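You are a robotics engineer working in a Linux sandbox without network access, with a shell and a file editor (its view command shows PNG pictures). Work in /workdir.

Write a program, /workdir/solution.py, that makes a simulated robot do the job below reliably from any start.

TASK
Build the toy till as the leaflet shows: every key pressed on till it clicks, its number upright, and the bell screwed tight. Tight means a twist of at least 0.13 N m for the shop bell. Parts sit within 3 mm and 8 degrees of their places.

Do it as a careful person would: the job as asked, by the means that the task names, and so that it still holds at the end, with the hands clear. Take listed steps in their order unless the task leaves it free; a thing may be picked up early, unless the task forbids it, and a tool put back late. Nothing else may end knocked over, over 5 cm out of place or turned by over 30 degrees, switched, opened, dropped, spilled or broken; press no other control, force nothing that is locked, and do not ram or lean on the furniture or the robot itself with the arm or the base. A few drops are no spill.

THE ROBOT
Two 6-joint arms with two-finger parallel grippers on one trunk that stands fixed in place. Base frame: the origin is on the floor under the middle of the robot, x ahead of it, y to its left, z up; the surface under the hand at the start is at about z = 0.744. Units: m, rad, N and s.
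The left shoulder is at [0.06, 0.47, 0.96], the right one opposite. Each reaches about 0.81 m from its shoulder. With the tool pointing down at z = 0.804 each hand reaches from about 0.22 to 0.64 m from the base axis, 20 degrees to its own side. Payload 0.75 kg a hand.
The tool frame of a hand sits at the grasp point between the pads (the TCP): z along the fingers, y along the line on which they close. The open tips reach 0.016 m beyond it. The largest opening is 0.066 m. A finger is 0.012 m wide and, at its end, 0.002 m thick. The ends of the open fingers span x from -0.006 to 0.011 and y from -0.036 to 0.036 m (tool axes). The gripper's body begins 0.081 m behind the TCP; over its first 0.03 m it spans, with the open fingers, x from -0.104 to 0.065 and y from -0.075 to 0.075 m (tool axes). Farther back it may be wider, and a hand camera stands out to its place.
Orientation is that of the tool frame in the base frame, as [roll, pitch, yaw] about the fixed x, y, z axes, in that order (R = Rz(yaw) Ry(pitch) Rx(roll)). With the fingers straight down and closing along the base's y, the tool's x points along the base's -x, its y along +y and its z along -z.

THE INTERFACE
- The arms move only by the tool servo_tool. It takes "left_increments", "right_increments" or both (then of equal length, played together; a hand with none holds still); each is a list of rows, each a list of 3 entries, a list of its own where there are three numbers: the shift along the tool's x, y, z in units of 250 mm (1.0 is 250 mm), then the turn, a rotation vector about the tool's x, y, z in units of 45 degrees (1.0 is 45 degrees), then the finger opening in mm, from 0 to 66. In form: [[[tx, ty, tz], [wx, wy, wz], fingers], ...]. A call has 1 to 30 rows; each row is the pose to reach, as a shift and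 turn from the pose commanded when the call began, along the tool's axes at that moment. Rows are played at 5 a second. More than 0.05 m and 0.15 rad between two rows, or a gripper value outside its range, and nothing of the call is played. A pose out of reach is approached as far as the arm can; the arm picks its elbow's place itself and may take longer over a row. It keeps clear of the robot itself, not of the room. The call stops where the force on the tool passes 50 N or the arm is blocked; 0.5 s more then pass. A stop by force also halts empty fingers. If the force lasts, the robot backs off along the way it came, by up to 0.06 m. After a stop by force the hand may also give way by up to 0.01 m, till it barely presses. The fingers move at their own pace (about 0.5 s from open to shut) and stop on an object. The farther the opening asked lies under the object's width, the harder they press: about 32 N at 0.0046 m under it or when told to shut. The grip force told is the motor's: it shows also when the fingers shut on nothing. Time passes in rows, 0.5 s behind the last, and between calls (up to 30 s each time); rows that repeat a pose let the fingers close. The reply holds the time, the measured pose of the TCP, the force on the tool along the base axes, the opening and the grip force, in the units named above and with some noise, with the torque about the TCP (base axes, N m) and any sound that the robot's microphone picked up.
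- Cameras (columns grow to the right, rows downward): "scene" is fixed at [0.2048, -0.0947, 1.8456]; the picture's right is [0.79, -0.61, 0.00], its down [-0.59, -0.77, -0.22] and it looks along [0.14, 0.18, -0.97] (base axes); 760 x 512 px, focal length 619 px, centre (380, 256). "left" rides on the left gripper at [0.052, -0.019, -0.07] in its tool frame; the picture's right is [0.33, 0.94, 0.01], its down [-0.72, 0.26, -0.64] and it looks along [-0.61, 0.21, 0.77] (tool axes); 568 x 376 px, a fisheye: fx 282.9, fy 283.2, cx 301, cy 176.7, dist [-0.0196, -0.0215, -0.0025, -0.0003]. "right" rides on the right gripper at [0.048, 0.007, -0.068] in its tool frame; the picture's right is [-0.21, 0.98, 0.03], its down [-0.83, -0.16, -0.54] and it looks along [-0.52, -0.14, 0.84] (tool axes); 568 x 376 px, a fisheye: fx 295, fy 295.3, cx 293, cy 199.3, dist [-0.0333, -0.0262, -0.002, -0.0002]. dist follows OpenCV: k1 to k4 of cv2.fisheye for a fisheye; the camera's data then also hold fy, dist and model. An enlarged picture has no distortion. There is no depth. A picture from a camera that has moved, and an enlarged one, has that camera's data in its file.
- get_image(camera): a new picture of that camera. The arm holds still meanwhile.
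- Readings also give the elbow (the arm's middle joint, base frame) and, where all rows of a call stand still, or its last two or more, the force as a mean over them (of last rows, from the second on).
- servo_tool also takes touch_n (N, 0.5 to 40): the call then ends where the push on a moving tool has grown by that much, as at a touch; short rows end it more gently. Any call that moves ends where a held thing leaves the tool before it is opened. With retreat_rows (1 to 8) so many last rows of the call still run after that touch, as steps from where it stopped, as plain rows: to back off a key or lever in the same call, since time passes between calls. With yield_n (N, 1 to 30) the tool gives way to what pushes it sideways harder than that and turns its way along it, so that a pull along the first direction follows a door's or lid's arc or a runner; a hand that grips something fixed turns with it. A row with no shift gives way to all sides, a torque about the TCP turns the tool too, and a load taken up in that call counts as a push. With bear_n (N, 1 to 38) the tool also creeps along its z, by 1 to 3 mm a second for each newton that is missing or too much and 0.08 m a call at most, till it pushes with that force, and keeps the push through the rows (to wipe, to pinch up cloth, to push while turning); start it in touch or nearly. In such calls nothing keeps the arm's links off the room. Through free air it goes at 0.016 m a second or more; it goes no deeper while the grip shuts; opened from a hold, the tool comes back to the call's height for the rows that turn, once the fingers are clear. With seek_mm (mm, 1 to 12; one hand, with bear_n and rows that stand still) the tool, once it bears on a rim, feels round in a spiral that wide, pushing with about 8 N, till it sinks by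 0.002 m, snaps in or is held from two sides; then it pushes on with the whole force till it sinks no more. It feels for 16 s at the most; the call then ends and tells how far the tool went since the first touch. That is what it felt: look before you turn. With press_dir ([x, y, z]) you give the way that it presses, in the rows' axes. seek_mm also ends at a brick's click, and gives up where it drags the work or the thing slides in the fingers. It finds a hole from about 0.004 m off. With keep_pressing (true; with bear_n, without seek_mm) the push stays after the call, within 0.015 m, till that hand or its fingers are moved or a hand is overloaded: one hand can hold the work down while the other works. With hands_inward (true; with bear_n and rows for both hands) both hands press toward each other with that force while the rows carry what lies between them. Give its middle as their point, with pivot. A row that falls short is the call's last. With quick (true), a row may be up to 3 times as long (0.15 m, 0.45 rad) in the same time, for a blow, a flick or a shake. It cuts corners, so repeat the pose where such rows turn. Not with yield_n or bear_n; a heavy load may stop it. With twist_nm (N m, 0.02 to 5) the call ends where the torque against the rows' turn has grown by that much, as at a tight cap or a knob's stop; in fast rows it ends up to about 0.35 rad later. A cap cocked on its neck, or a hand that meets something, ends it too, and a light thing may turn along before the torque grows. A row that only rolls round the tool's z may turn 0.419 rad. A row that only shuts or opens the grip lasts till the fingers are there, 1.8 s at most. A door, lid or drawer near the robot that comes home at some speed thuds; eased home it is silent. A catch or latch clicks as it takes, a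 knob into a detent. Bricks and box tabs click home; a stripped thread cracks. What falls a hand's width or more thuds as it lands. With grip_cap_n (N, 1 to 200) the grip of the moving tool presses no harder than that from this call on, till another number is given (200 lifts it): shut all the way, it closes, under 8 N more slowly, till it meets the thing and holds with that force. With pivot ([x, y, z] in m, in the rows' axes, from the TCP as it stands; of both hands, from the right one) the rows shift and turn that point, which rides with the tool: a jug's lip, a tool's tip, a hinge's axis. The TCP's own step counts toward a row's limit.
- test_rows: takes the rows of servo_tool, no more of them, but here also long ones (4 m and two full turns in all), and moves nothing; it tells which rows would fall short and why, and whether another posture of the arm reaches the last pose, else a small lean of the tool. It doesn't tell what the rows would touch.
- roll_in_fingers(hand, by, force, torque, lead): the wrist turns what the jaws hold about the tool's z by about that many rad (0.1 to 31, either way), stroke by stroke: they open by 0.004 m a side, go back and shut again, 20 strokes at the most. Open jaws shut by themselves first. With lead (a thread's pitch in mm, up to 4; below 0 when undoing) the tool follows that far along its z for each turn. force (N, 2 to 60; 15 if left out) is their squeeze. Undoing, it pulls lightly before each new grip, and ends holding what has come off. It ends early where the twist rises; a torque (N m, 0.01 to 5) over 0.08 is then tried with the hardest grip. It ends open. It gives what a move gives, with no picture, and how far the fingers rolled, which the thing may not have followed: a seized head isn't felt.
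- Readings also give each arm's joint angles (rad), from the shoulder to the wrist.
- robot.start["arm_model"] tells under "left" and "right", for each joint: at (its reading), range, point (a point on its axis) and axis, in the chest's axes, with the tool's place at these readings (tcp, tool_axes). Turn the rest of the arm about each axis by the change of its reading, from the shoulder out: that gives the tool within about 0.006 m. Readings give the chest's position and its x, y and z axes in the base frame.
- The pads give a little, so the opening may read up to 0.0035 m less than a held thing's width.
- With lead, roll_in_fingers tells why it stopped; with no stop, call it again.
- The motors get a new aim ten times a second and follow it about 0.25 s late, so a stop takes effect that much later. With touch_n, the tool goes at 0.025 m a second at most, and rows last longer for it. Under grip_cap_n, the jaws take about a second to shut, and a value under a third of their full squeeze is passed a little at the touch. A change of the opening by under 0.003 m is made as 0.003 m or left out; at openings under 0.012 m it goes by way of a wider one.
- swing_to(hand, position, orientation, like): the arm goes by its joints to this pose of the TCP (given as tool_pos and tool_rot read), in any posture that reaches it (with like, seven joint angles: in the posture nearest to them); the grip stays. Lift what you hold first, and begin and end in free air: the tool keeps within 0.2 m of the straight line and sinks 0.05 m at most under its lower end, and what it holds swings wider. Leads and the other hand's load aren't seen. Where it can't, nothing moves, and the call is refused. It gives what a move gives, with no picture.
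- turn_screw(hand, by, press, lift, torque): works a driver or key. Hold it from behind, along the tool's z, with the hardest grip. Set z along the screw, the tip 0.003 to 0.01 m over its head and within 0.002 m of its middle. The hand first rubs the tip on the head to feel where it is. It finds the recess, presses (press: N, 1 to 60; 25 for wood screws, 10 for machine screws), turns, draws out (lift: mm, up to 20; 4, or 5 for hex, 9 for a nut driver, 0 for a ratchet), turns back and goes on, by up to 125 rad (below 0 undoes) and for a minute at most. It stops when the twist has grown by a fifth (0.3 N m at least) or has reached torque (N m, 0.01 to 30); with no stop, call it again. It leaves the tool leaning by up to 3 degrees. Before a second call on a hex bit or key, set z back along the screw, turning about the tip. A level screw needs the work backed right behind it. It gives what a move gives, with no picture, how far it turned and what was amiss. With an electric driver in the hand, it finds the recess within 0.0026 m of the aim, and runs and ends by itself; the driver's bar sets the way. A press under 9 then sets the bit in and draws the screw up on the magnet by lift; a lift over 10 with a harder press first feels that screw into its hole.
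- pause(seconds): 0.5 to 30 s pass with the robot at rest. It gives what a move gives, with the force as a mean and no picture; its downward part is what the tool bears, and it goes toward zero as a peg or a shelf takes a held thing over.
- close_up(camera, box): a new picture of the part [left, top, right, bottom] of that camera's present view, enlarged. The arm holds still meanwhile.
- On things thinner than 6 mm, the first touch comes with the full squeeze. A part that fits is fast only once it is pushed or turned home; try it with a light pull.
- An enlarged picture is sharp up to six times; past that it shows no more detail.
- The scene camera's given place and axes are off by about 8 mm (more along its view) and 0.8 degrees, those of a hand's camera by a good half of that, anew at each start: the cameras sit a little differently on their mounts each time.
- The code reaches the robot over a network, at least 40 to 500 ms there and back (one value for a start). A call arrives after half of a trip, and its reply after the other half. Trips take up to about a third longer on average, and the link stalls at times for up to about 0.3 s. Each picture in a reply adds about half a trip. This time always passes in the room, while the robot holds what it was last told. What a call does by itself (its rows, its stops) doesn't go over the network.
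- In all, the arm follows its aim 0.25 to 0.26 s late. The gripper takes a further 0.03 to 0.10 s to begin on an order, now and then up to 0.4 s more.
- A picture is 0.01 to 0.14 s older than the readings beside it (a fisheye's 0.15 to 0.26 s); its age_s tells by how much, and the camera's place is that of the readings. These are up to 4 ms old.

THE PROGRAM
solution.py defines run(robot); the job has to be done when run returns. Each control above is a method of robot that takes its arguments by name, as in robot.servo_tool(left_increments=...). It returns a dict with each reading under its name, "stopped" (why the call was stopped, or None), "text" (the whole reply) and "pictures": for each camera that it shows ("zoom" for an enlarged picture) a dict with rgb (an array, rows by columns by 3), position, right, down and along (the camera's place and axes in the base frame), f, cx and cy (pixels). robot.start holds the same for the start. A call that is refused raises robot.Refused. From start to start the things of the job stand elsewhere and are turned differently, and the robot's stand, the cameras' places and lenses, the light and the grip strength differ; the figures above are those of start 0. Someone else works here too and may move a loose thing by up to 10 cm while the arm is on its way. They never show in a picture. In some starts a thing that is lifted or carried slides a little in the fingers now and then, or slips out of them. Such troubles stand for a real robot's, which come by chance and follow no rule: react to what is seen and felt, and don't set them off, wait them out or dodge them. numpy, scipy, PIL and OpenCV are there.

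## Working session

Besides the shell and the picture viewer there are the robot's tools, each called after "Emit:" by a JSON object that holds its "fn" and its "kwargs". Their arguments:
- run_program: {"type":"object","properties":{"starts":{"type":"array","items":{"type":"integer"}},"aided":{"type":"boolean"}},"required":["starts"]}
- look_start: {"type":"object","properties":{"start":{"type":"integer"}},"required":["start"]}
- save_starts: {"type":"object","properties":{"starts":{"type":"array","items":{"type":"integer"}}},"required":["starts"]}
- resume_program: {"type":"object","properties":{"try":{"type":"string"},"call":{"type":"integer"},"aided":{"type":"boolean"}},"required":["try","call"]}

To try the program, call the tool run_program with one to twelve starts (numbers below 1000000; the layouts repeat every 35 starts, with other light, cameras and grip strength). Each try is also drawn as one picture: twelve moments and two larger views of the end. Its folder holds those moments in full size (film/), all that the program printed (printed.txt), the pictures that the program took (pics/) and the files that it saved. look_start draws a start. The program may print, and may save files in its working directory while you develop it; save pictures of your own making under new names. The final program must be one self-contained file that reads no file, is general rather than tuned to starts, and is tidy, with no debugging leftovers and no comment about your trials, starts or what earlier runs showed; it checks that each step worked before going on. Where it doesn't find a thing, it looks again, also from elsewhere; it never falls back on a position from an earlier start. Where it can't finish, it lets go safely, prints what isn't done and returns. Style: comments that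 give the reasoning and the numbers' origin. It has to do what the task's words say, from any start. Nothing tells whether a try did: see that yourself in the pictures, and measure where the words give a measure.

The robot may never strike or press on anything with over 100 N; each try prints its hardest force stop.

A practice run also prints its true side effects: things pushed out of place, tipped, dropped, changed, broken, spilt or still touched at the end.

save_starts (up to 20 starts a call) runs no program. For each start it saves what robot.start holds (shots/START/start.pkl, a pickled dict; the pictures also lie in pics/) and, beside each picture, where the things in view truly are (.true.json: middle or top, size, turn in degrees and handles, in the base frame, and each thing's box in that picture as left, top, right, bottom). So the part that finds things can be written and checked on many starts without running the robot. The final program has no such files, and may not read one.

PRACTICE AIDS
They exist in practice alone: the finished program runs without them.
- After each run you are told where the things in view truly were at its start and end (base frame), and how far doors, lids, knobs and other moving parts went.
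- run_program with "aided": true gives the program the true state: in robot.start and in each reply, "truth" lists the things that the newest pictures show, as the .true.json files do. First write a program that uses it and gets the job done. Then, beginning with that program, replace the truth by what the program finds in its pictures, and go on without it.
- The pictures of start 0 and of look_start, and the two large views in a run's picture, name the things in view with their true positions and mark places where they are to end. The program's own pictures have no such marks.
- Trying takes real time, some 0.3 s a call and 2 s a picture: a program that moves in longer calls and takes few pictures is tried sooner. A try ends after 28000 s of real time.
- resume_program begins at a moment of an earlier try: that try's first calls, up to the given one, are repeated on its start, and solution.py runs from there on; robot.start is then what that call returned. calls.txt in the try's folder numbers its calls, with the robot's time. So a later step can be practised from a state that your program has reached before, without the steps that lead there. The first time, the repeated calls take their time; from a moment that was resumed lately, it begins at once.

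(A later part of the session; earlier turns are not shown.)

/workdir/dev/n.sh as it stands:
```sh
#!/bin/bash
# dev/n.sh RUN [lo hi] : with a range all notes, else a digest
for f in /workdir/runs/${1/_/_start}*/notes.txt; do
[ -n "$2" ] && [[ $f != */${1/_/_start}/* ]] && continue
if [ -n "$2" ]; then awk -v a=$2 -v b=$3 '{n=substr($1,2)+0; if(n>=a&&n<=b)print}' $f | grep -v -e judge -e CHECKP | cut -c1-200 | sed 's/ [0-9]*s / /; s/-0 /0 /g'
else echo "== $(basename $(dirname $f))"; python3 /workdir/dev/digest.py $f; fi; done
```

Emit:
{"fn": "run_program", "kwargs": {"starts": [87,88,89,90,91,92,93,94]}}

```text
start 87: the program ran to its end; ended at 1846 s after 1213 calls; force stops 0; side effects: none; picture: runs/035_start87/film.png
truly, at the start (base frame, m): till body middle [0.509, -0.105, 0.782], turned -90.0 degrees; cash insert middle [0.51, 0.212, 0.759], turned -103.0 degrees; display post middle [0.552, -0.364, 0.775], turned 120.0 degrees; price display middle [0.551, -0.488, 0.762], turned -84.0 degrees; paper roll middle [0.431, -0.417, 0.758], turned -95.0 degrees; gold play coin middle [0.304, -0.44, 0.763], turned 70.0 degrees; silver play coin middle [0.337, -0.348, 0.761], turned 70.0 degrees; brown play coin middle [0.32, -0.395, 0.759], turned 70.0 degrees; number five key middle [0.588, 0.059, 0.749], turned 92.0 degrees; number seven key middle [0.345, 0.292, 0.749], turned 43.0 degrees; number two key middle [0.341, -0.015, 0.749], turned -57.0 degrees; number nine key middle [0.634, 0.147, 0.749], turned 99.0 degrees; number one key middle [0.337, 0.251, 0.749], turned -22.0 degrees; number zero key middle [0.401, 0.109, 0.749], turned -24.0 degrees; number eight key middle [0.333, 0.16, 0.749], turned -103.0 degrees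; number three key middle [0.434, 0.066, 0.749], turned -173.0 degrees
truly, at the end (base frame, m): till body middle [0.377, -0.024, 0.782], turned -166.0 degrees; cash insert middle [0.369, 0.012, 0.765], turned -166.0 degrees; display post middle [0.552, -0.364, 0.775], turned 120.0 degrees; price display middle [0.551, -0.488, 0.762], turned -84.0 degrees; paper roll middle [0.313, -0.096, 0.814], turned 14.0 degrees; gold play coin middle [0.296, -0.04, 0.811], turned -166.0 degrees; silver play coin middle [0.288, -0.011, 0.809], turned -166.0 degrees; brown play coin middle [0.28, 0.019, 0.807], turned -166.0 degrees; number five key middle [0.42, 0.01, 0.801], turned -164.0 degrees; number seven key middle [0.466, -0.017, 0.801], turned -166.0 degrees; number two key middle [0.411, 0.046, 0.801], turned -166.0 degrees; number nine key middle [0.393, -0.035, 0.801], turned -166.0 degrees; number one key middle [0.447, 0.056, 0.801], turned -165.0 degrees; number zero key middle [0.336, 0.028, 0.801], turned -166.0 degrees; number eight key middle [0.429, -0.026, 0.801], turned -166.0 degrees; number three key middle [0.375, 0.037, 0.801], turned -166.0 degrees
bell: tightened with 0.24 N m
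the roll stands out by 2.2 mm
the roll stands out by 2.3 mm
the roll stands out by 2.3 mm
the roll stands out by 2.2 mm
the roll stands out by 2.4 mm
the roll stands out by 2.5 mm
the roll stands out by 2.4 mm
Stopped: that step failed seven times. Not done: roll, post, display
real 1601 s, cpu 68 s, 388 MB

start 88: the program ran to its end; ended at 1627 s after 955 calls; force stops 0; side effects: none; picture: runs/035_start88/film.png
truly, at the start (base frame, m): till body middle [0.509, -0.029, 0.777], turned -88.0 degrees; cash insert middle [0.438, 0.267, 0.755], turned -94.0 degrees; display post middle [0.427, -0.484, 0.771], turned 149.0 degrees; price display middle [0.693, -0.403, 0.758], turned 133.0 degrees; paper roll middle [0.349, -0.129, 0.754], turned 6.0 degrees; gold play coin middle [0.393, -0.344, 0.759], turned 87.0 degrees; silver play coin middle [0.398, -0.249, 0.757], turned 87.0 degrees; brown play coin middle [0.395, -0.298, 0.755], turned 87.0 degrees; number five key middle [0.673, 0.171, 0.745], turned 48.0 degrees; number seven key middle [0.353, 0.115, 0.745], turned -155.0 degrees; number two key middle [0.264, 0.257, 0.745], turned 157.0 degrees; number nine key middle [0.266, 0.099, 0.745], turned -179.0 degrees; number one key middle [0.233, 0.315, 0.745], turned -167.0 degrees; number zero key middle [0.412, -0.179, 0.745], turned -52.0 degrees; number eight key middle [0.343, -0.043, 0.745], turned 58.0 degrees; number three key middle [0.32, 0.049, 0.745], turned -18.0 degrees
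truly, at the end (base frame, m): till body middle [0.352, -0.009, 0.777], turned 177.0 degrees; cash insert middle [0.355, 0.026, 0.761], turned 177.0 degrees; display post middle [0.397, -0.072, 0.823], turned 177.0 degrees; price display middle [0.397, -0.072, 0.863], turned 177.0 degrees; paper roll middle [0.271, -0.057, 0.808], turned 177.0 degrees; gold play coin middle [0.271, -0.001, 0.805], turned 177.0 degrees; silver play coin middle [0.275, 0.03, 0.803], turned 177.0 degrees; brown play coin middle [0.276, 0.06, 0.801], turned -3.0 degrees; number five key middle [0.402, 0.01, 0.796], turned 177.0 degrees; number seven key middle [0.436, -0.028, 0.796], turned 177.0 degrees; number two key middle [0.404, 0.047, 0.796], turned 177.0 degrees; number nine key middle [0.364, -0.024, 0.796], turned 177.0 degrees; number one key middle [0.44, 0.044, 0.796], turned 177.0 degrees; number zero key middle [0.33, 0.051, 0.796], turned 177.0 degrees; number eight key middle [0.4, -0.026, 0.796], turned 177.0 degrees; number three key middle [0.368, 0.049, 0.796], turned 177.0 degrees
bell: tightened with 0.27 N m
The till is built.
real 1381 s, cpu 47 s, 397 MB

start 89: the program ran to its end; ended at 1309 s after 981 calls; force stops 0; side effects: none; picture: runs/035_start89/film.png
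truly, at the start (base frame, m): till body middle [0.565, 0.047, 0.775], turned -82.0 degrees; cash insert middle [0.512, 0.314, 0.754], turned 142.0 degrees; display post middle [0.516, -0.35, 0.769], turned 84.0 degrees; price display middle [0.693, -0.311, 0.757], turned -30.0 degrees; paper roll middle [0.613, -0.141, 0.753], turned -162.0 degrees; gold play coin middle [0.478, -0.429, 0.758], turned 108.0 degrees; silver play coin middle [0.451, -0.346, 0.756], turned 108.0 degrees; brown play coin middle [0.465, -0.389, 0.754], turned 108.0 degrees; number five key middle [0.425, 0.042, 0.745], turned -62.0 degrees; number seven key middle [0.308, 0.121, 0.745], turned 14.0 degrees; number two key middle [0.44, 0.15, 0.745], turned -18.0 degrees; number nine key middle [0.256, 0.341, 0.745], turned -43.0 degrees; number one key middle [0.399, -0.061, 0.745], turned 107.0 degrees; number zero key middle [0.366, 0.389, 0.745], turned -75.0 degrees; number eight key middle [0.464, 0.203, 0.745], turned -137.0 degrees; number three key middle [0.397, 0.344, 0.745], turned -160.0 degrees
truly, at the end (base frame, m): till body middle [0.402, -0.011, 0.775], turned -156.0 degrees; cash insert middle [0.389, 0.019, 0.76], turned -156.0 degrees; display post middle [0.464, -0.044, 0.816], turned 114.0 degrees; price display middle [0.464, -0.045, 0.853], turned -156.0 degrees; paper roll middle [0.356, -0.084, 0.803], turned -156.0 degrees; gold play coin middle [0.333, -0.038, 0.801], turned -157.0 degrees; silver play coin middle [0.321, -0.012, 0.799], turned -156.0 degrees; brown play coin middle [0.31, 0.014, 0.797], turned -156.0 degrees; number five key middle [0.434, 0.025, 0.792], turned -156.0 degrees; number seven key middle [0.478, 0.008, 0.792], turned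 -157.0 degrees; number two key middle [0.421, 0.056, 0.792], turned -156.0 degrees; number nine key middle [0.417, -0.019, 0.792], turned -156.0 degrees; number one key middle [0.451, 0.069, 0.792], turned -156.0 degrees; number zero key middle [0.358, 0.028, 0.792], turned -156.0 degrees; number eight key middle [0.447, -0.005, 0.792], turned -157.0 degrees; number three key middle [0.39, 0.042, 0.792], turned -156.0 degrees
bell: tightened with 0.21 N m
The till is built.
real 1203 s, cpu 48 s, 519 MB

start 90: the program ran to its end; ended at 1442 s after 1096 calls; force stops 0; side effects: none; picture: runs/035_start90/film.png
truly, at the start (base frame, m): till body middle [0.5, -0.171, 0.789], turned -93.0 degrees; cash insert middle [0.615, 0.228, 0.766], turned 81.0 degrees; display post middle [0.261, -0.382, 0.783], turned -166.0 degrees; price display middle [0.47, -0.559, 0.769], turned -67.0 degrees; paper roll middle [0.238, -0.153, 0.764], turned -118.0 degrees; gold play coin middle [0.326, -0.386, 0.77], turned 72.0 degrees; silver play coin middle [0.294, -0.482, 0.768], turned 72.0 degrees; brown play coin middle [0.31, -0.435, 0.765], turned 72.0 degrees; number five key middle [0.367, -0.079, 0.755], turned 140.0 degrees; number seven key middle [0.319, -0.032, 0.755], turned -46.0 degrees; number two key middle [0.437, 0.241, 0.755], turned 73.0 degrees; number nine key middle [0.281, 0.03, 0.755], turned 108.0 degrees; number one key middle [0.518, 0.007, 0.755], turned -25.0 degrees; number zero key middle [0.334, -0.217, 0.755], turned 23.0 degrees; number eight key middle [0.56, 0.038, 0.755], turned -138.0 degrees; number three key middle [0.424, 0.023, 0.755], turned -17.0 degrees
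truly, at the end (base frame, m): till body middle [0.352, -0.003, 0.789], turned 179.0 degrees; cash insert middle [0.353, 0.035, 0.772], turned 179.0 degrees; display post middle [0.402, -0.069, 0.837], turned 179.0 degrees; price display middle [0.402, -0.068, 0.88], turned 179.0 degrees; paper roll middle [0.267, -0.058, 0.822], turned -1.0 degrees; gold play coin middle [0.265, 0.002, 0.819], turned 179.0 degrees; silver play coin middle [0.266, 0.035, 0.817], turned 179.0 degrees; brown play coin middle [0.268, 0.067, 0.815], turned 179.0 degrees; number five key middle [0.403, 0.019, 0.809], turned 179.0 degrees; number seven key middle [0.441, -0.02, 0.809], turned 179.0 degrees; number two key middle [0.404, 0.058, 0.809], turned 179.0 degrees; number nine key middle [0.364, -0.019, 0.809], turned 179.0 degrees; number one key middle [0.443, 0.057, 0.809], turned 179.0 degrees; number zero key middle [0.325, 0.059, 0.809], turned 179.0 degrees; number eight key middle [0.403, -0.019, 0.809], turned 179.0 degrees; number three key middle [0.366, 0.059, 0.809], turned 179.0 degrees
the fingers shut to 0.0 mm on the key 2
something lies where the key 6 was to be set down
something lies where the key 6 was to be set down
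bell: tightened with 0.21 N m
The till is built.
real 1307 s, cpu 53 s, 427 MB

start 91: the program ran to its end; ended at 1345 s after 837 calls; force stops 1, the hardest at 50 N; side effects: none; picture: runs/035_start91/film.png
truly, at the start (base frame, m): till body middle [0.57, 0.018, 0.773], turned 84.0 degrees; cash insert middle [0.591, 0.424, 0.749], turned 112.0 degrees; display post middle [0.414, -0.369, 0.767], turned 59.0 degrees; price display middle [0.589, -0.311, 0.753], turned 151.0 degrees; paper roll middle [0.345, 0.065, 0.748], turned 79.0 degrees; gold play coin middle [0.395, -0.158, 0.754], turned 99.0 degrees; silver play coin middle [0.412, -0.258, 0.751], turned 99.0 degrees; brown play coin middle [0.404, -0.209, 0.749], turned 99.0 degrees; number five key middle [0.327, 0.228, 0.739], turned 92.0 degrees; number seven key middle [0.439, 0.218, 0.739], turned -109.0 degrees; number two key middle [0.647, 0.184, 0.739], turned -35.0 degrees; number nine key middle [0.33, 0.134, 0.739], turned 104.0 degrees; number one key middle [0.403, 0.054, 0.739], turned 20.0 degrees; number zero key middle [0.415, 0.348, 0.739], turned 91.0 degrees; number eight key middle [0.673, 0.28, 0.739], turned -144.0 degrees; number three key middle [0.477, 0.201, 0.739], turned 154.0 degrees
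truly, at the end (base frame, m): till body middle [0.423, 0.126, 0.773], turned -178.0 degrees; cash insert middle [0.422, 0.164, 0.756], turned -178.0 degrees; display post middle [0.414, -0.369, 0.767], turned 59.0 degrees; price display middle [0.589, -0.311, 0.753], turned 151.0 degrees; paper roll middle [0.351, 0.593, 0.748], turned -149.0 degrees; gold play coin middle [0.395, -0.158, 0.754], turned 99.0 degrees; silver play coin middle [0.412, -0.258, 0.751], turned 99.0 degrees; brown play coin middle [0.404, -0.209, 0.749], turned 99.0 degrees; number five key middle [0.474, 0.151, 0.793], turned -178.0 degrees; number seven key middle [0.514, 0.113, 0.793], turned -178.0 degrees; number two key middle [0.473, 0.19, 0.793], turned -178.0 degrees; number nine key middle [0.436, 0.111, 0.793], turned -178.0 degrees; number one key middle [0.512, 0.191, 0.793], turned -178.0 degrees; number zero key middle [0.393, 0.188, 0.793], turned -178.0 degrees; number eight key middle [0.475, 0.112, 0.793], turned -178.0 degrees; number three key middle [0.434, 0.189, 0.793], turned -178.0 degrees
bell: tightened with 0.26 N m
no hand can take the brown coin from where it lies
no hand can take the brown coin from where it lies
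no hand can take the brown coin from where it lies
no hand can take the brown coin from where it lies
no hand can take the brown coin from where it lies
no hand can take the brown coin from where it lies
no hand can take the brown coin from where it lies
Stopped: that step failed seven times. Not done: brown coin, silver coin, gold coin, roll, post, display
real 1143 s, cpu 46 s, 434 MB

start 92: the program ran to its end; ended at 1351 s after 979 calls; force stops 0; side effects: none; picture: runs/035_start92/film.png
truly, at the start (base frame, m): till body middle [0.454, -0.077, 0.777], turned -176.0 degrees; cash insert middle [0.513, 0.311, 0.757], turned 10.0 degrees; display post middle [0.205, -0.135, 0.772], turned -154.0 degrees; price display middle [0.451, -0.368, 0.76], turned 86.0 degrees; paper roll middle [0.259, -0.24, 0.756], turned 91.0 degrees; gold play coin middle [0.35, -0.413, 0.76], turned 94.0 degrees; silver play coin middle [0.344, -0.327, 0.759], turned 97.0 degrees; brown play coin middle [0.347, -0.371, 0.757], turned 94.0 degrees; number five key middle [0.262, 0.359, 0.748], turned 174.0 degrees; number seven key middle [0.257, 0.292, 0.748], turned 4.0 degrees; number two key middle [0.301, 0.055, 0.748], turned 64.0 degrees; number nine key middle [0.3, -0.106, 0.748], turned 45.0 degrees; number one key middle [0.28, 0.192, 0.748], turned 130.0 degrees; number zero key middle [0.525, 0.11, 0.748], turned -103.0 degrees; number eight key middle [0.262, -0.03, 0.748], turned 141.0 degrees; number three key middle [0.217, 0.133, 0.748], turned 79.0 degrees
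truly, at the end (base frame, m): till body middle [0.355, -0.003, 0.777], turned -180.0 degrees; cash insert middle [0.356, 0.03, 0.762], turned -180.0 degrees; display post middle [0.205, -0.135, 0.772], turned -154.0 degrees; price display middle [0.451, -0.368, 0.76], turned 86.0 degrees; paper roll middle [0.259, -0.24, 0.756], turned 91.0 degrees; gold play coin middle [0.35, -0.413, 0.76], turned 94.0 degrees; silver play coin middle [0.344, -0.327, 0.759], turned 97.0 degrees; brown play coin middle [0.347, -0.371, 0.757], turned 94.0 degrees; number five key middle [0.262, 0.359, 0.748], turned 174.0 degrees; number seven key middle [0.433, -0.016, 0.795], turned -180.0 degrees; number two key middle [0.415, 0.5, 0.748], turned -179.0 degrees; number nine key middle [0.402, -0.315, 0.748], turned 61.0 degrees; number one key middle [0.392, 0.254, 0.748], turned -179.0 degrees; number zero key middle [0.525, 0.11, 0.748], turned -103.0 degrees; number eight key middle [0.441, -0.276, 0.748], turned 120.0 degrees; number three key middle [0.217, 0.133, 0.748], turned 79.0 degrees
bell: tightened with 0.23 N m
the key 7 has not clicked
the key 7 has not clicked
the key 7 has not clicked
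the key 7 has not clicked
the key 7 has not clicked
the key 7 has not clicked
the key 7 has not clicked
Stopped: that step failed seven times. Not done: key 7, key 8, key 9, key 4, key 5, key 6, key 1, key 2, key 3, key 0, key total, brown coin, silver coin, gold coin, roll, post, display
real 1325 s, cpu 234 s, 391 MB

start 93: the program ran to its end; ended at 1806 s after 1124 calls; force stops 0; side effects: none; picture: runs/035_start93/film.png
truly, at the start (base frame, m): till body middle [0.481, -0.156, 0.784], turned -88.0 degrees; cash insert middle [0.581, 0.194, 0.762], turned 107.0 degrees; display post middle [0.316, -0.305, 0.778], turned 166.0 degrees; price display middle [0.51, -0.588, 0.765], turned -145.0 degrees; paper roll middle [0.27, -0.417, 0.761], turned 155.0 degrees; gold play coin middle [0.369, -0.357, 0.766], turned 84.0 degrees; silver play coin middle [0.359, -0.45, 0.764], turned 84.0 degrees; brown play coin middle [0.364, -0.404, 0.762], turned 84.0 degrees; number five key middle [0.271, 0.162, 0.753], turned 101.0 degrees; number seven key middle [0.32, -0.006, 0.753], turned -88.0 degrees; number two key middle [0.505, 0.326, 0.753], turned -45.0 degrees; number nine key middle [0.294, 0.219, 0.753], turned -148.0 degrees; number one key middle [0.329, -0.123, 0.753], turned 179.0 degrees; number zero key middle [0.339, 0.129, 0.753], turned 8.0 degrees; number eight key middle [0.273, 0.309, 0.753], turned -24.0 degrees; number three key middle [0.397, 0.077, 0.753], turned 144.0 degrees
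truly, at the end (base frame, m): till body middle [0.339, -0.005, 0.784], turned 179.0 degrees; cash insert middle [0.341, 0.03, 0.768], turned 179.0 degrees; display post middle [0.386, -0.066, 0.829], turned 89.0 degrees; price display middle [0.386, -0.066, 0.869], turned 179.0 degrees; paper roll middle [0.262, -0.057, 0.815], turned -1.0 degrees; gold play coin middle [0.261, 0.0, 0.812], turned 179.0 degrees; silver play coin middle [0.261, 0.029, 0.81], turned 179.0 degrees; brown play coin middle [0.261, 0.06, 0.808], turned 179.0 degrees; number five key middle [0.388, 0.016, 0.803], turned 179.0 degrees; number seven key middle [0.423, -0.021, 0.803], turned 179.0 degrees; number two key middle [0.388, 0.052, 0.803], turned 179.0 degrees; number nine key middle [0.351, -0.02, 0.803], turned 180.0 degrees; number one key middle [0.424, 0.051, 0.803], turned 179.0 degrees; number zero key middle [0.314, 0.053, 0.803], turned 179.0 degrees; number eight key middle [0.387, -0.02, 0.803], turned 179.0 degrees; number three key middle [0.352, 0.052, 0.803], turned 180.0 degrees
bell: tightened with 0.25 N m
The till is built.
real 1532 s, cpu 75 s, 548 MB

start 94: the program ran to its end; ended at 1323 s after 1037 calls; force stops 0; side effects: none; picture: runs/035_start94/film.png
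truly, at the start (base frame, m): till body middle [0.459, -0.013, 0.772], turned 86.0 degrees; cash insert middle [0.494, 0.391, 0.751], turned 29.0 degrees; display post middle [0.491, -0.309, 0.767], turned -139.0 degrees; price display middle [0.47, -0.367, 0.754], turned 8.0 degrees; paper roll middle [0.287, -0.382, 0.75], turned 104.0 degrees; gold play coin middle [0.29, -0.238, 0.755], turned 92.0 degrees; silver play coin middle [0.287, -0.147, 0.753], turned 92.0 degrees; brown play coin middle [0.289, -0.193, 0.751], turned 92.0 degrees; number five key middle [0.27, 0.01, 0.742], turned -96.0 degrees; number seven key middle [0.415, 0.192, 0.742], turned 106.0 degrees; number two key middle [0.306, 0.057, 0.742], turned 41.0 degrees; number nine key middle [0.348, -0.003, 0.742], turned -124.0 degrees; number one key middle [0.297, 0.421, 0.742], turned -39.0 degrees; number zero key middle [0.508, 0.136, 0.742], turned 129.0 degrees; number eight key middle [0.577, 0.151, 0.742], turned 139.0 degrees; number three key middle [0.302, 0.37, 0.742], turned 76.0 degrees
truly, at the end (base frame, m): till body middle [0.354, -0.005, 0.772], turned 179.0 degrees; cash insert middle [0.355, 0.029, 0.757], turned 179.0 degrees; display post middle [0.399, -0.063, 0.816], turned -90.0 degrees; price display middle [0.399, -0.063, 0.854], turned 180.0 degrees; paper roll middle [0.278, -0.054, 0.802], turned 179.0 degrees; gold play coin middle [0.278, 0.0, 0.799], turned 179.0 degrees; silver play coin middle [0.278, 0.028, 0.797], turned 179.0 degrees; brown play coin middle [0.277, 0.057, 0.795], turned 179.0 degrees; number five key middle [0.4, 0.016, 0.79], turned 179.0 degrees; number seven key middle [0.435, -0.019, 0.79], turned 180.0 degrees; number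 two key middle [0.401, 0.05, 0.79], turned 180.0 degrees; number nine key middle [0.365, -0.019, 0.79], turned 180.0 degrees; number one key middle [0.435, 0.05, 0.79], turned 180.0 degrees; number zero key middle [0.329, 0.051, 0.79], turned 180.0 degrees; number eight key middle [0.4, -0.019, 0.79], turned 179.0 degrees; number three key middle [0.366, 0.051, 0.79], turned 180.0 degrees
the key 2 has turned in the fingers
bell: tightened with 0.26 N m
The till is built.
real 1266 s, cpu 53 s, 414 MB
```

```bash
cd /workdir && dev/n.sh 035_
```

```text
== 035_start87
#811 see_held brown 0.96 4.1 [-1.3 0 3.5 0.1 -0.02 0.01] 
#902 poke right 1.3 <0.0 3.3 32.7 y-90.0 t180.0> x21
#941 TROUBLE the roll stands out by 2.2 mm x7
#1211 1841s picks 25 | tries drawer:6 3:2 gold:2 | proud 17 7:-1.3 total:-1.1 roll:2.4
== 035_start88
#924 poke left 1.8 <0.0 -81.4 28.7 y-90.0 t172.0> 
#953 1620s picks 28 | tries drawer:6 brown:2 | proud 19 bell:-1.1
== 035_start89
#354 see_held drawer 0.56 47.4 [0.07 -0.01 0.18 0.21 4.1 -0.33] 
#950 poke left 1.7 <0.0 -74.9 27.7 y-90.0 t172.0> 
#979 1304s picks 29 | tries drawer:6 | proud 19 0:1.2 total:-1.5 roll:1.3
== 035_start90
#192 TROUBLE the fingers shut to 0.0 mm on the key 2 
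#205 find 2 0.97 <417.8 152.9 755.6 y62.4 t0.0> 
#231 TROUBLE something lies where the key 6 was to be set down 
#253 TROUBLE something lies where the key 6 was to be set down 
#492 see_held drawer 0.59 55.1 [0 -0.01 -0 0.09 0.66 -0.01] 
#941 see_held brown 0.91 4.3 [-1.6 0 4 0.11 -0.02 -0.03] 
#1094 1438s picks 33 | tries drawer:6 | proud 19 drawer:-1.0 total:-1.1 silver:-1.2
== 035_start91
#174 find total 0.78 <482.0 262.2 736.4 y122.8 t0.0> 
#201 find 4 0.77 <555.7 164.0 736.4 y95.0 t0.0> 
#385 [stopped in row 10 (left hand): the force on the tool passed its limit at 50 N (the readings are from after the stop); the co 
#617 see_held 9 1 21.6 [-1.5 0.01 3.4 0.03 -0.27 -0] 
#810 TROUBLE no hand can take the brown coin from where it lies x7
#834 1339s picks 25 | tries drawer:6 | proud 13 bell:-1.0
== 035_start92
#186 find bell 1 <297.6 -165.8 747.3 y-0.4 t0.0> 
#265 find 3 0.75 <219.7 131.4 747.8 y77.6 t0.0> 
#387 find post 0.97 <206.0 -135.0 771.3 y26.9 t0.0> 
#727 poke right 2.1 <1.3 0.0 23.5 y-0.0 t164.0> x21
#760 TROUBLE the key 7 has not clicked x7
#976 1345s picks 9 | tries drawer:6 | proud 3 bell:-2.7
== 035_start93
#313 find bell 0.96 <616.4 -248.3 752.4 y0.2 t0.0> 
#1122 1799s picks 30 | tries drawer:6 | proud 19 bell:-1.3 8:-2.1
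== 035_start94
#186 find bell 0.91 <350.7 -502.2 740.3 y3.1 t0.0> 
#234 see_held 2 0.86 19.5 [-13.7 0 7.7 -0.04 869 0.02] 
#234 TROUBLE the key 2 has turned in the fingers 
#696 see_held 2 0.79 19.5 [-3.9 -0 3.4 -0.03 -0.14 0.03] 
#737 find 2 0.96 <421.4 498.8 743.6 y-179.3 t90.0> 
#903 see_held gold 1 3.6 [-1 0.01 3.6 0.04 0.02 0.04] 
#907 see_held gold 0.89 3.6 [1.6 0 -3.6 -0.12 0.11 -0.07] 
#1035 1318s picks 27 | tries drawer:6 bell:4 brown:2 silver:3 gold:2 post:2 | proud 19 drawer:-1.1 2:1.1 total:-1.4
```

```bash
cd /workdir && ls && wc -l src/*.py && cat src/j_build.py
```

```text
dev
old
pics
runs
shots
solution.py
src
start0
    96 src/a_head.py
    99 src/b_models.py
   125 src/b_parts.py
   196 src/c_vision.py
   107 src/d_kin.py
   212 src/e_arm.py
   299 src/f_find.py
   290 src/g_cell.py
   186 src/h_plan.py
   323 src/i_hand.py
   330 src/j_build.py
  2263 total


# ---------------------------------------------------------------- building

# How far (mm) each part goes from its first touch to where the hand leaves it.
DEPTHS = {**dict.fromkeys(STEMS, 10.2), **dict.fromkeys(SLOTS, 11.5), "drawer": 49.3, "bell": 7.6, "roll": 25, "post": 13, "display": 15.5}
# Aims (mm along and across the pads) for one attempt after another. Most seats guide a part in from 1.7 mm off, and
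# how it sits is least sure along the pads. A round coin finds its own way along its slot, but has only 1 mm across it.
AIMS = [(0, 0), (0, 0), (2, 0), (-2, 0), (0, 1.5), (0, -1.5), (4, 0), (-4, 0)]
COIN_AIMS = [(0, across) for across in (0, 1, -1, 2, -2, 0.5, -0.5, 1.5, -1.5, 3, -3)]
PUSH_FITS = (*STEMS, "post", "display")
PRESSES = (10, 18, 27, 36)                           # N; push fits need up to 32
HOME = 1.6 * MM                                      # a part that stands out less is in place: about half of the 3 mm allowed
WOUND = -2.7                                         # a stroke on the bell turns the wrist from here to the opposite angle
TIGHT = 0.13                                         # N m, the twist asked for
DOME = lathed("brown", [(17.3 * np.cos(a), 5.5 + 9.3 * np.sin(a)) for a in np.linspace(0, 1.4, 6)])


class Builder(Handler):
    """The leaflet's steps."""

    def way_out(self, part):
        return self.till.pose[:3, :3] @ (-Y if part.name == "drawer" else Z)

    def standing_out(self, arm):
        """How far the held part is out of its seat."""
        return (arm.tool @ arm.held - self.seat_of(arm.part))[:3, 3] @ self.way_out(arm.part)

    def entered(self, arm):
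        """Whether the held part is far enough in to stay: half way; or, as the roll's forks are open, all but 5 mm."""
        return self.standing_out(arm) < (5 if arm.part.name == "roll" else DEPTHS[arm.part.name] / 2) * MM * self.scale

    def seat_tool(self, arm, out=0.0):
        """The tool's pose with the held part so far out of its seat."""
        return shifted(self.tool_for(arm, self.seat_of(arm.part), True), out * self.way_out(arm.part))

    def line_up(self, arm, depth, offset):
        """Brings the held part to 3 mm over its seat, measuring both with the one camera."""
        self.see_till(arm)
        self.see_held(arm)
        arm.check(arm.line(shifted(self.seat_tool(arm, depth + 3.5 * MM), offset), 0.05))
        self.see_till(arm, 2 * MM)
        self.steer(arm, shifted(self.seat_tool(arm, depth + 3 * MM), offset), 0.9 * MM, Z, 4)

    def slide_in(self, arm, force):
        """Moves the held part into its seat and presses with this force. Tells how far it still stands out."""
        arm.check(arm.line(self.seat_tool(arm), 0.02, push=-force * Z))
        note("slide_in", arm.part.name, force, inv(self.seat_of(arm.part)) @ arm.tool @ arm.held)
        return self.standing_out(arm)

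    def feed_drawer(self, arm):
        """Feeds the held drawer in as one does by hand, since its play (1 mm to each side, 2.5 mm overhead) is finer than the arm's aim.

        One corner goes in first, well inside the opening and sinking till it is on the sill. That corner is laid
        against its wall, and the drawer swings straight about it. Where it catches, the camera sees the light till go along.
        """
        drawer, depth = arm.part, DEPTHS["drawer"] * self.scale
        side = 1 if arm.near(self.seat_tool(arm))[5] > 0 else -1          # the way in which the wrist has room
        corner = np.array([75 * side, 56, 0]) * MM * self.scale

        def tool(aside, inward, up, yaw):
            R = Rz(side * yaw * DEG)
            return self.seat_of(drawer) @ pose(corner - R @ corner + np.array([side * aside, inward - depth, up]) * MM, R) @ inv(arm.held)

        def goes(speed, *stops):
            """Moves by these stops (mm and degrees), and tells how far in the first and the other corner then are."""
            for stop in stops:
                arm.check(arm.line(tool(*stop), speed, learn=False))
            self.see_till(arm, 0.012)
            self.see_held(arm)
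            note("feed", inv(self.seat_of(drawer)) @ arm.tool @ arm.held)
            corners = corner * [[1, 1, 1], [-1, 1, 1]]
            return (apply(inv(self.seat_of(drawer)) @ arm.tool @ arm.held, corners) - corners)[:, 1] / MM + depth

        self.travel(arm, tool(-4, -20, 3, 5))
        goes(0.03)
        for up in (2.5, 4, 0.5, 2.5):
            goes(0.03, (-4, -4, up, 5))
            self.steer(arm, tool(-4, -3, up, 5), 1.5 * MM, self.way_out(drawer))
            if (goes(0.005, (-4, 3, up, 5), (-4, 8, -3, 5))[0] > 3 and goes(0.012, (4, 7, 0, 5), (4, 10, 0, 0))[1] > 3
                    and goes(0.025, (0, 30, 0, 0))[0] > 18 and goes(0.025, (0, depth, 0, 0))[0] > depth / 2):
                return
            goes(0.04, (0, -6, 1, 2))
        raise Trouble("the drawer doesn't go into the till")

    def enter(self, arm):
        """Lowers the held part into its seat. Where it meets the rim, aims again, at last a little to each side."""
        part = arm.part
        depth = DEPTHS[part.name] * MM * self.scale
        self.travel(arm, self.seat_tool(arm, depth + 0.022))
        for along, across in COIN_AIMS if part.name in SLOTS else AIMS:
            self.line_up(arm, depth, (along * np.cross(Z, arm.tool[:3, 1]) + across * arm.tool[:3, 1]) * MM)
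            if depth / 2 < self.slide_in(arm, 2) < depth - 2 * MM:
                self.slide_in(arm, 8)
            if self.entered(arm):
                return
            arm.check(arm.line(raised(arm.tool, depth + 0.015 - self.standing_out(arm)), 0.05))
        raise Trouble(f"the {part} doesn't go into its seat")

    def place(self, part):
        """Takes a part to its seat, presses it in if it is a push fit, and lets go."""
        if part.name == "drawer" and np.any(np.abs(step_to(self.site, self.till.pose)) > [0.025] * 3 + [0.2] * 3):
            self.bring_till()                        # failed attempts have pushed it off its site
        arm = self.fetch(part)
        checkpoint(self, "held " + part.name)
        arm.heard = ""
        (self.feed_drawer if part.name == "drawer" else self.enter)(arm)
        for force in PRESSES if part.name in PUSH_FITS else ():
            if "snap" in arm.heard or (self.slide_in(arm, force) < MM and part.name not in STEMS):
                break
        part.clicked = "snap" in arm.heard
        if part.name in STEMS and not part.clicked:  # it may have slid up in the fingers instead of down its stem
            self.see_held(arm)
            if not self.entered(arm):
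                raise Trouble(f"the {part} is not on its stem")
        part.on = self.till
        self.let_go(arm, self.seat_of(part), 3 * MM)

    def proud(self, arm, part):
        """How far a part on the till stands out of its place, the one way in which its seat leaves it free; infinite if it isn't seen."""
        self.see_till(arm)
        place, way = self.till.pose @ part.place, self.way_out(part)
        pic = arm.look_at(apply(part.pose, part.middle), part.radius + 0.02)
        solids, others, outs = part.solids, self.hiding(pic, [part]), (0, 3, 6, 10)
        if part.name == "bell":                      # its skirt mirrors the deck, so only the dome shows
            solids, outs = [DOME.resized(self.scale)], (0, 2, 4, 6, 8)
        if part.name == "drawer":                    # and of the shut drawer, only the knob
            solids, outs = part.solids[3:4], range(0, 90, 4)
        tilt = 0.003 if part.name in STEMS else 0.02
        spread = 4 * MM * np.abs(way @ place[:3, :3]) + 0.3 * MM + X * 1.5 * MM * (part.name in ("roll", "drawer"))
        fit = max((fit_shape(pic, solids, inv(pic.pose) @ shifted(place, out * MM * way), belief([*spread, tilt, tilt, 0.03]),
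                             0.7 * MM, others, 0.3 * MM) for out in outs), key=lambda f: f.share)
        note("proud", part.name, fit.share, inv(place) @ pic.pose @ fit.T)
        if fit.share < 0.7:
            return np.inf
        part.pose = pic.pose @ fit.T
        return (part.pose - place)[:3, 3] @ way

    def measure(self, part):
        """proud, from where the hand is or else from other sides; a doubtful case gets a second view."""
        outs = [self.proud(self.arms[self.busy], part)]
        for spin, side in ((0, 0), (70, 20), (-70, -20), (150, 0)):
            point = apply(part.pose, part.middle - Y * 0.06 * (part.name == "drawer"))
            arm = self.nearest_arm(point)
            if np.isfinite(outs).sum() < 1 + (HOME < min(outs) < 2 * HOME) and self.view_from(arm, point, 0.22, spin * DEG, side * DEG, 20 * DEG):
                outs.append(self.proud(arm, part))
        if np.isinf(min(outs)):
            part.lose()
            raise Trouble(f"the {part} is not seen in its seat")
        return min(outs)

    def poke(self, part, point, poses):
        """The arm, and its tool's pose in the part's frame, that best has shut fingertips at a point of the part."""
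        turned = [Rx(a * DEG) @ Ry(b * DEG) @ Rz(c * 90 * DEG) @ DOWN for a in range(-24, 33, 8) for b in range(-24, 25, 8) for c in range(4)]
        tools = np.array([pose(np.array(point) * MM * self.scale - R @ FINGERTIP, R) for R in turned])
        costs = np.array([self.holds(arm, part, np.array(poses), self.obstacles(part), True, (tools, np.full(len(tools), -LEEWAY)))[0].sum(0)
                          for arm in self.arms.values()])
        k, best = np.unravel_index(costs.argmin(), costs.shape)
        note("poke", HANDS[k], costs.min(), tools[best])
        if np.isinf(costs.min()):
            raise Trouble(f"no hand reaches the {part}")
        arm = self.arms[HANDS[k]]
        return arm, inv(poses[0]) @ self.holds(arm, part, poses[0][None], [], True, (tools[best][None], np.zeros(1)))[1][0, 0]

    def push_home(self, part, force):
        """Pushes with shut fingertips: on the drawer's knob till the till itself gives way by some mm; else on the part's top."""
        drawer = part.name == "drawer"
        point = (0, -82, 12) if drawer else (0, 0, part.points[:, 2].max() / MM / self.scale)
        arm, tool = self.poke(part, point, [part.pose, self.till.pose @ part.place])
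        before = 0.012 * self.way_out(part)
        arm.opening, arm.heard = OPEN, ""
        self.travel(arm, shifted(part.pose @ tool, before + 0.04 * Z))
        self.see_till(arm)
        arm.grip(0)
        arm.check(arm.line(shifted(part.pose @ tool, before), 0.06))
        home = self.till.pose @ part.place @ tool
        if drawer:
            arm.check(arm.line(shifted(home, -0.4 * before), 0.03, learn=False))
        else:
            arm.check(arm.line(home, 0.02, push=-force * Z))
        part.clicked |= "snap" in arm.heard
        arm.check(arm.line(shifted(arm.tool, before), 0.05))
        arm.rise(HOVER)
        arm.grip(OPEN)

    @staticmethod
    def bear(arm, force):
        """Presses down with about this force from where the tool is; with 0, rests there. The wrist keeps its twist."""
        beyond = arm.beyond(-force * Z)
        aim = arm.q + arm.lead(arm.q, np.clip(beyond / 0.002, -1, 1)) + beyond
        arm.check(arm.play([np.r_[aim[:5], arm.aim[5]]] * 2))

    @staticmethod
    def twist(arm, by, step, **options):
        """Rolls the wrist clockwise, so much a row. Tells why it was stopped, if it was, and the twist then read."""
        stopped = arm.play([arm.aim + np.eye(6)[5] * angle for angle in np.r_[np.arange(step, by, step), by, by]], **options)
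        return stopped, arm.reply[arm.hand + "_wrist_torque"][2]

    def stroke(self, arm, idle):
        """Turns the gripped bell through the wrist's range, noting the idle twists. Tells whether it met its seat."""
        self.bear(arm, 4)
        for _ in range(6):
            stopped, twist = self.twist(arm, -WOUND / 3, 0.1, twist_nm=0.12)
            if stopped or twist > np.median(idle) + 0.12:
                return True
            idle.append(twist)
        return False

    def tighten(self, arm, idle):
        """Twists the seated bell on by small steps, bearing down so that the till's feet hold. Tells the twist reached.

        At 20 N m a rad, a step adds 0.1 N m at the most. A reading is good to 0.04 N m, so the twist is taken
        well past the one asked for; where the pads slip before that, many readings are averaged.
        """
        self.bear(arm, 6)
        twists = [0.0] * 3
        while np.mean(twists[-4:]) < TIGHT + 0.07:
            if len(twists) > 100 or arm.gap < 0.02:
                return np.mean(twists[-20:])
            twists.append(self.twist(arm, 0.005, 0.005)[1] - idle)
            note("tighten", [twists[-1] + idle], idle)
        return np.mean(twists[-4:])

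    def screw_bell(self, bell):
        """Screws the bell down, stroke by stroke. The twist read while it runs freely is the wrist's own friction."""
        self.measure(bell)
        costs, tools = zip(*[self.holds(arm, bell, self.seat_of(bell)[None], [], True) for arm in self.arms.values()])
        k, _, best = np.unravel_index(np.argmin(costs), np.shape(costs))
        if np.isinf(np.min(costs)):
            raise Trouble("no hand reaches the bell")
        arm, grasp, idle = self.arms[HANDS[k]], inv(self.seat_of(bell)) @ tools[k][0, best], [0.1]

        def wound_back(height):
            upright = levelled(self.till.pose @ bell.place, (self.till.pose @ bell.place)[2, 3] + height)
            return arm.chain.fk(np.r_[arm.near(upright @ grasp)[:5], WOUND])

        arm.opening = bell.widths[0] + 0.014
        self.travel(arm, wound_back(0.03))
        for _ in range(12):                          # the thread has four turns, which take five strokes
            height = self.proud(arm, bell)
            if np.isinf(height):
                raise Trouble("the bell is not seen on its stud")
            arm.check(arm.line(wound_back(height), 0.05))
            self.steer(arm, wound_back(height), 0.8 * MM)
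            arm.check(arm.grip(0, 2))
            twist = self.stroke(arm, idle) and arm.gap > 0.02 and self.tighten(arm, np.median(idle))
            self.bear(arm, 0)
            arm.grip(bell.widths[0] + 0.014, 2)
            if twist > TIGHT + 0.015:
                arm.rise(HOVER)
                if self.measure(bell) > HOME:
                    raise Trouble("the bell binds before it is down")
                bell.clicked = True
                return print(f"bell: tightened with {twist:.2f} N m")
            if not arm.aim_known:
                arm.rise(0.03)
                self.travel(arm, wound_back(0.03))
            arm.check(arm.follow([[np.r_[arm.angles[:5], WOUND]]]))
        raise Trouble("the bell doesn't get tight")

    def fit(self, part):
        """One step of the leaflet, from whatever state an earlier attempt has left."""
        if part.on is not self.till:
            self.place(part)
        if part.name == "bell" and not part.clicked:
            self.screw_bell(part)
        for force in (*PRESSES[1:], None):
            out = self.measure(part)
            home = out < HOME * (2 if part.name in SLOTS else 1)          # a coin that leans in its slot seems higher
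            if home and (part.clicked or part.name not in STEMS):
                part.pose = self.till.pose @ part.place if part.name in PUSH_FITS else part.pose
                return
            if force:
                self.push_home(part, force if part.name in PUSH_FITS else 3)
        raise Trouble(f"the {part} " + ("has not clicked" if home else f"stands out by {out / MM:.1f} mm"))

    def inspect(self, part):
        point = apply(part.pose, part.middle - Y * 0.06 * (part.name == "drawer"))
        self.view_from(self.nearest_arm(point), point, 0.22, 0, 0, 20 * DEG)
        self.fit(part)

    def persist(self, step, *arguments):
        """Does a step; after a trouble, sorts things out and tries again."""
        for attempt in range(7):
            try:
                if attempt:
                    self.recover()
                return step(*arguments)
            except (Trouble, self.robot.Refused) as trouble:
                note("TROUBLE", trouble)
                print(trouble)
        raise Trouble("that step failed seven times")

    def build(self):
        self.measure_up()
        self.survey()
        self.persist(self.bring_till)
        for part in self.pieces:
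            checkpoint(self, "before " + part.name)
            self.persist(self.fit, part)
            part.done = True
        checkpoint(self, "built")
        for part in self.pieces:                     # what has no catch may have been knocked since it went in
            if not part.clicked:
                part.done = False
                self.persist(self.inspect, part)
                part.done = True

    def retire(self):
        """Lays down what is still held, and folds both arms away."""
        for arm in sorted(self.arms.values(), key=lambda a: a.hand != self.busy):
            try:
                if arm.part:
                    self.recover()
                if arm.hand == self.busy:
                    arm.grip(max(arm.opening, arm.gap + LEEWAY))
                    self.travel(arm, arm.chain.fk(REST))
            except (Trouble, self.robot.Refused) as trouble:
                print(trouble)


def run(robot):
    builder = Builder(robot)
    try:
        builder.build()
        print("The till is built.")
    except (Trouble, robot.Refused) as trouble:
        print(f"Stopped: {trouble}. Not done:", ", ".join(str(part) for part in builder.pieces if not part.done) or "all of it")
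    finally:
        builder.retire()
```

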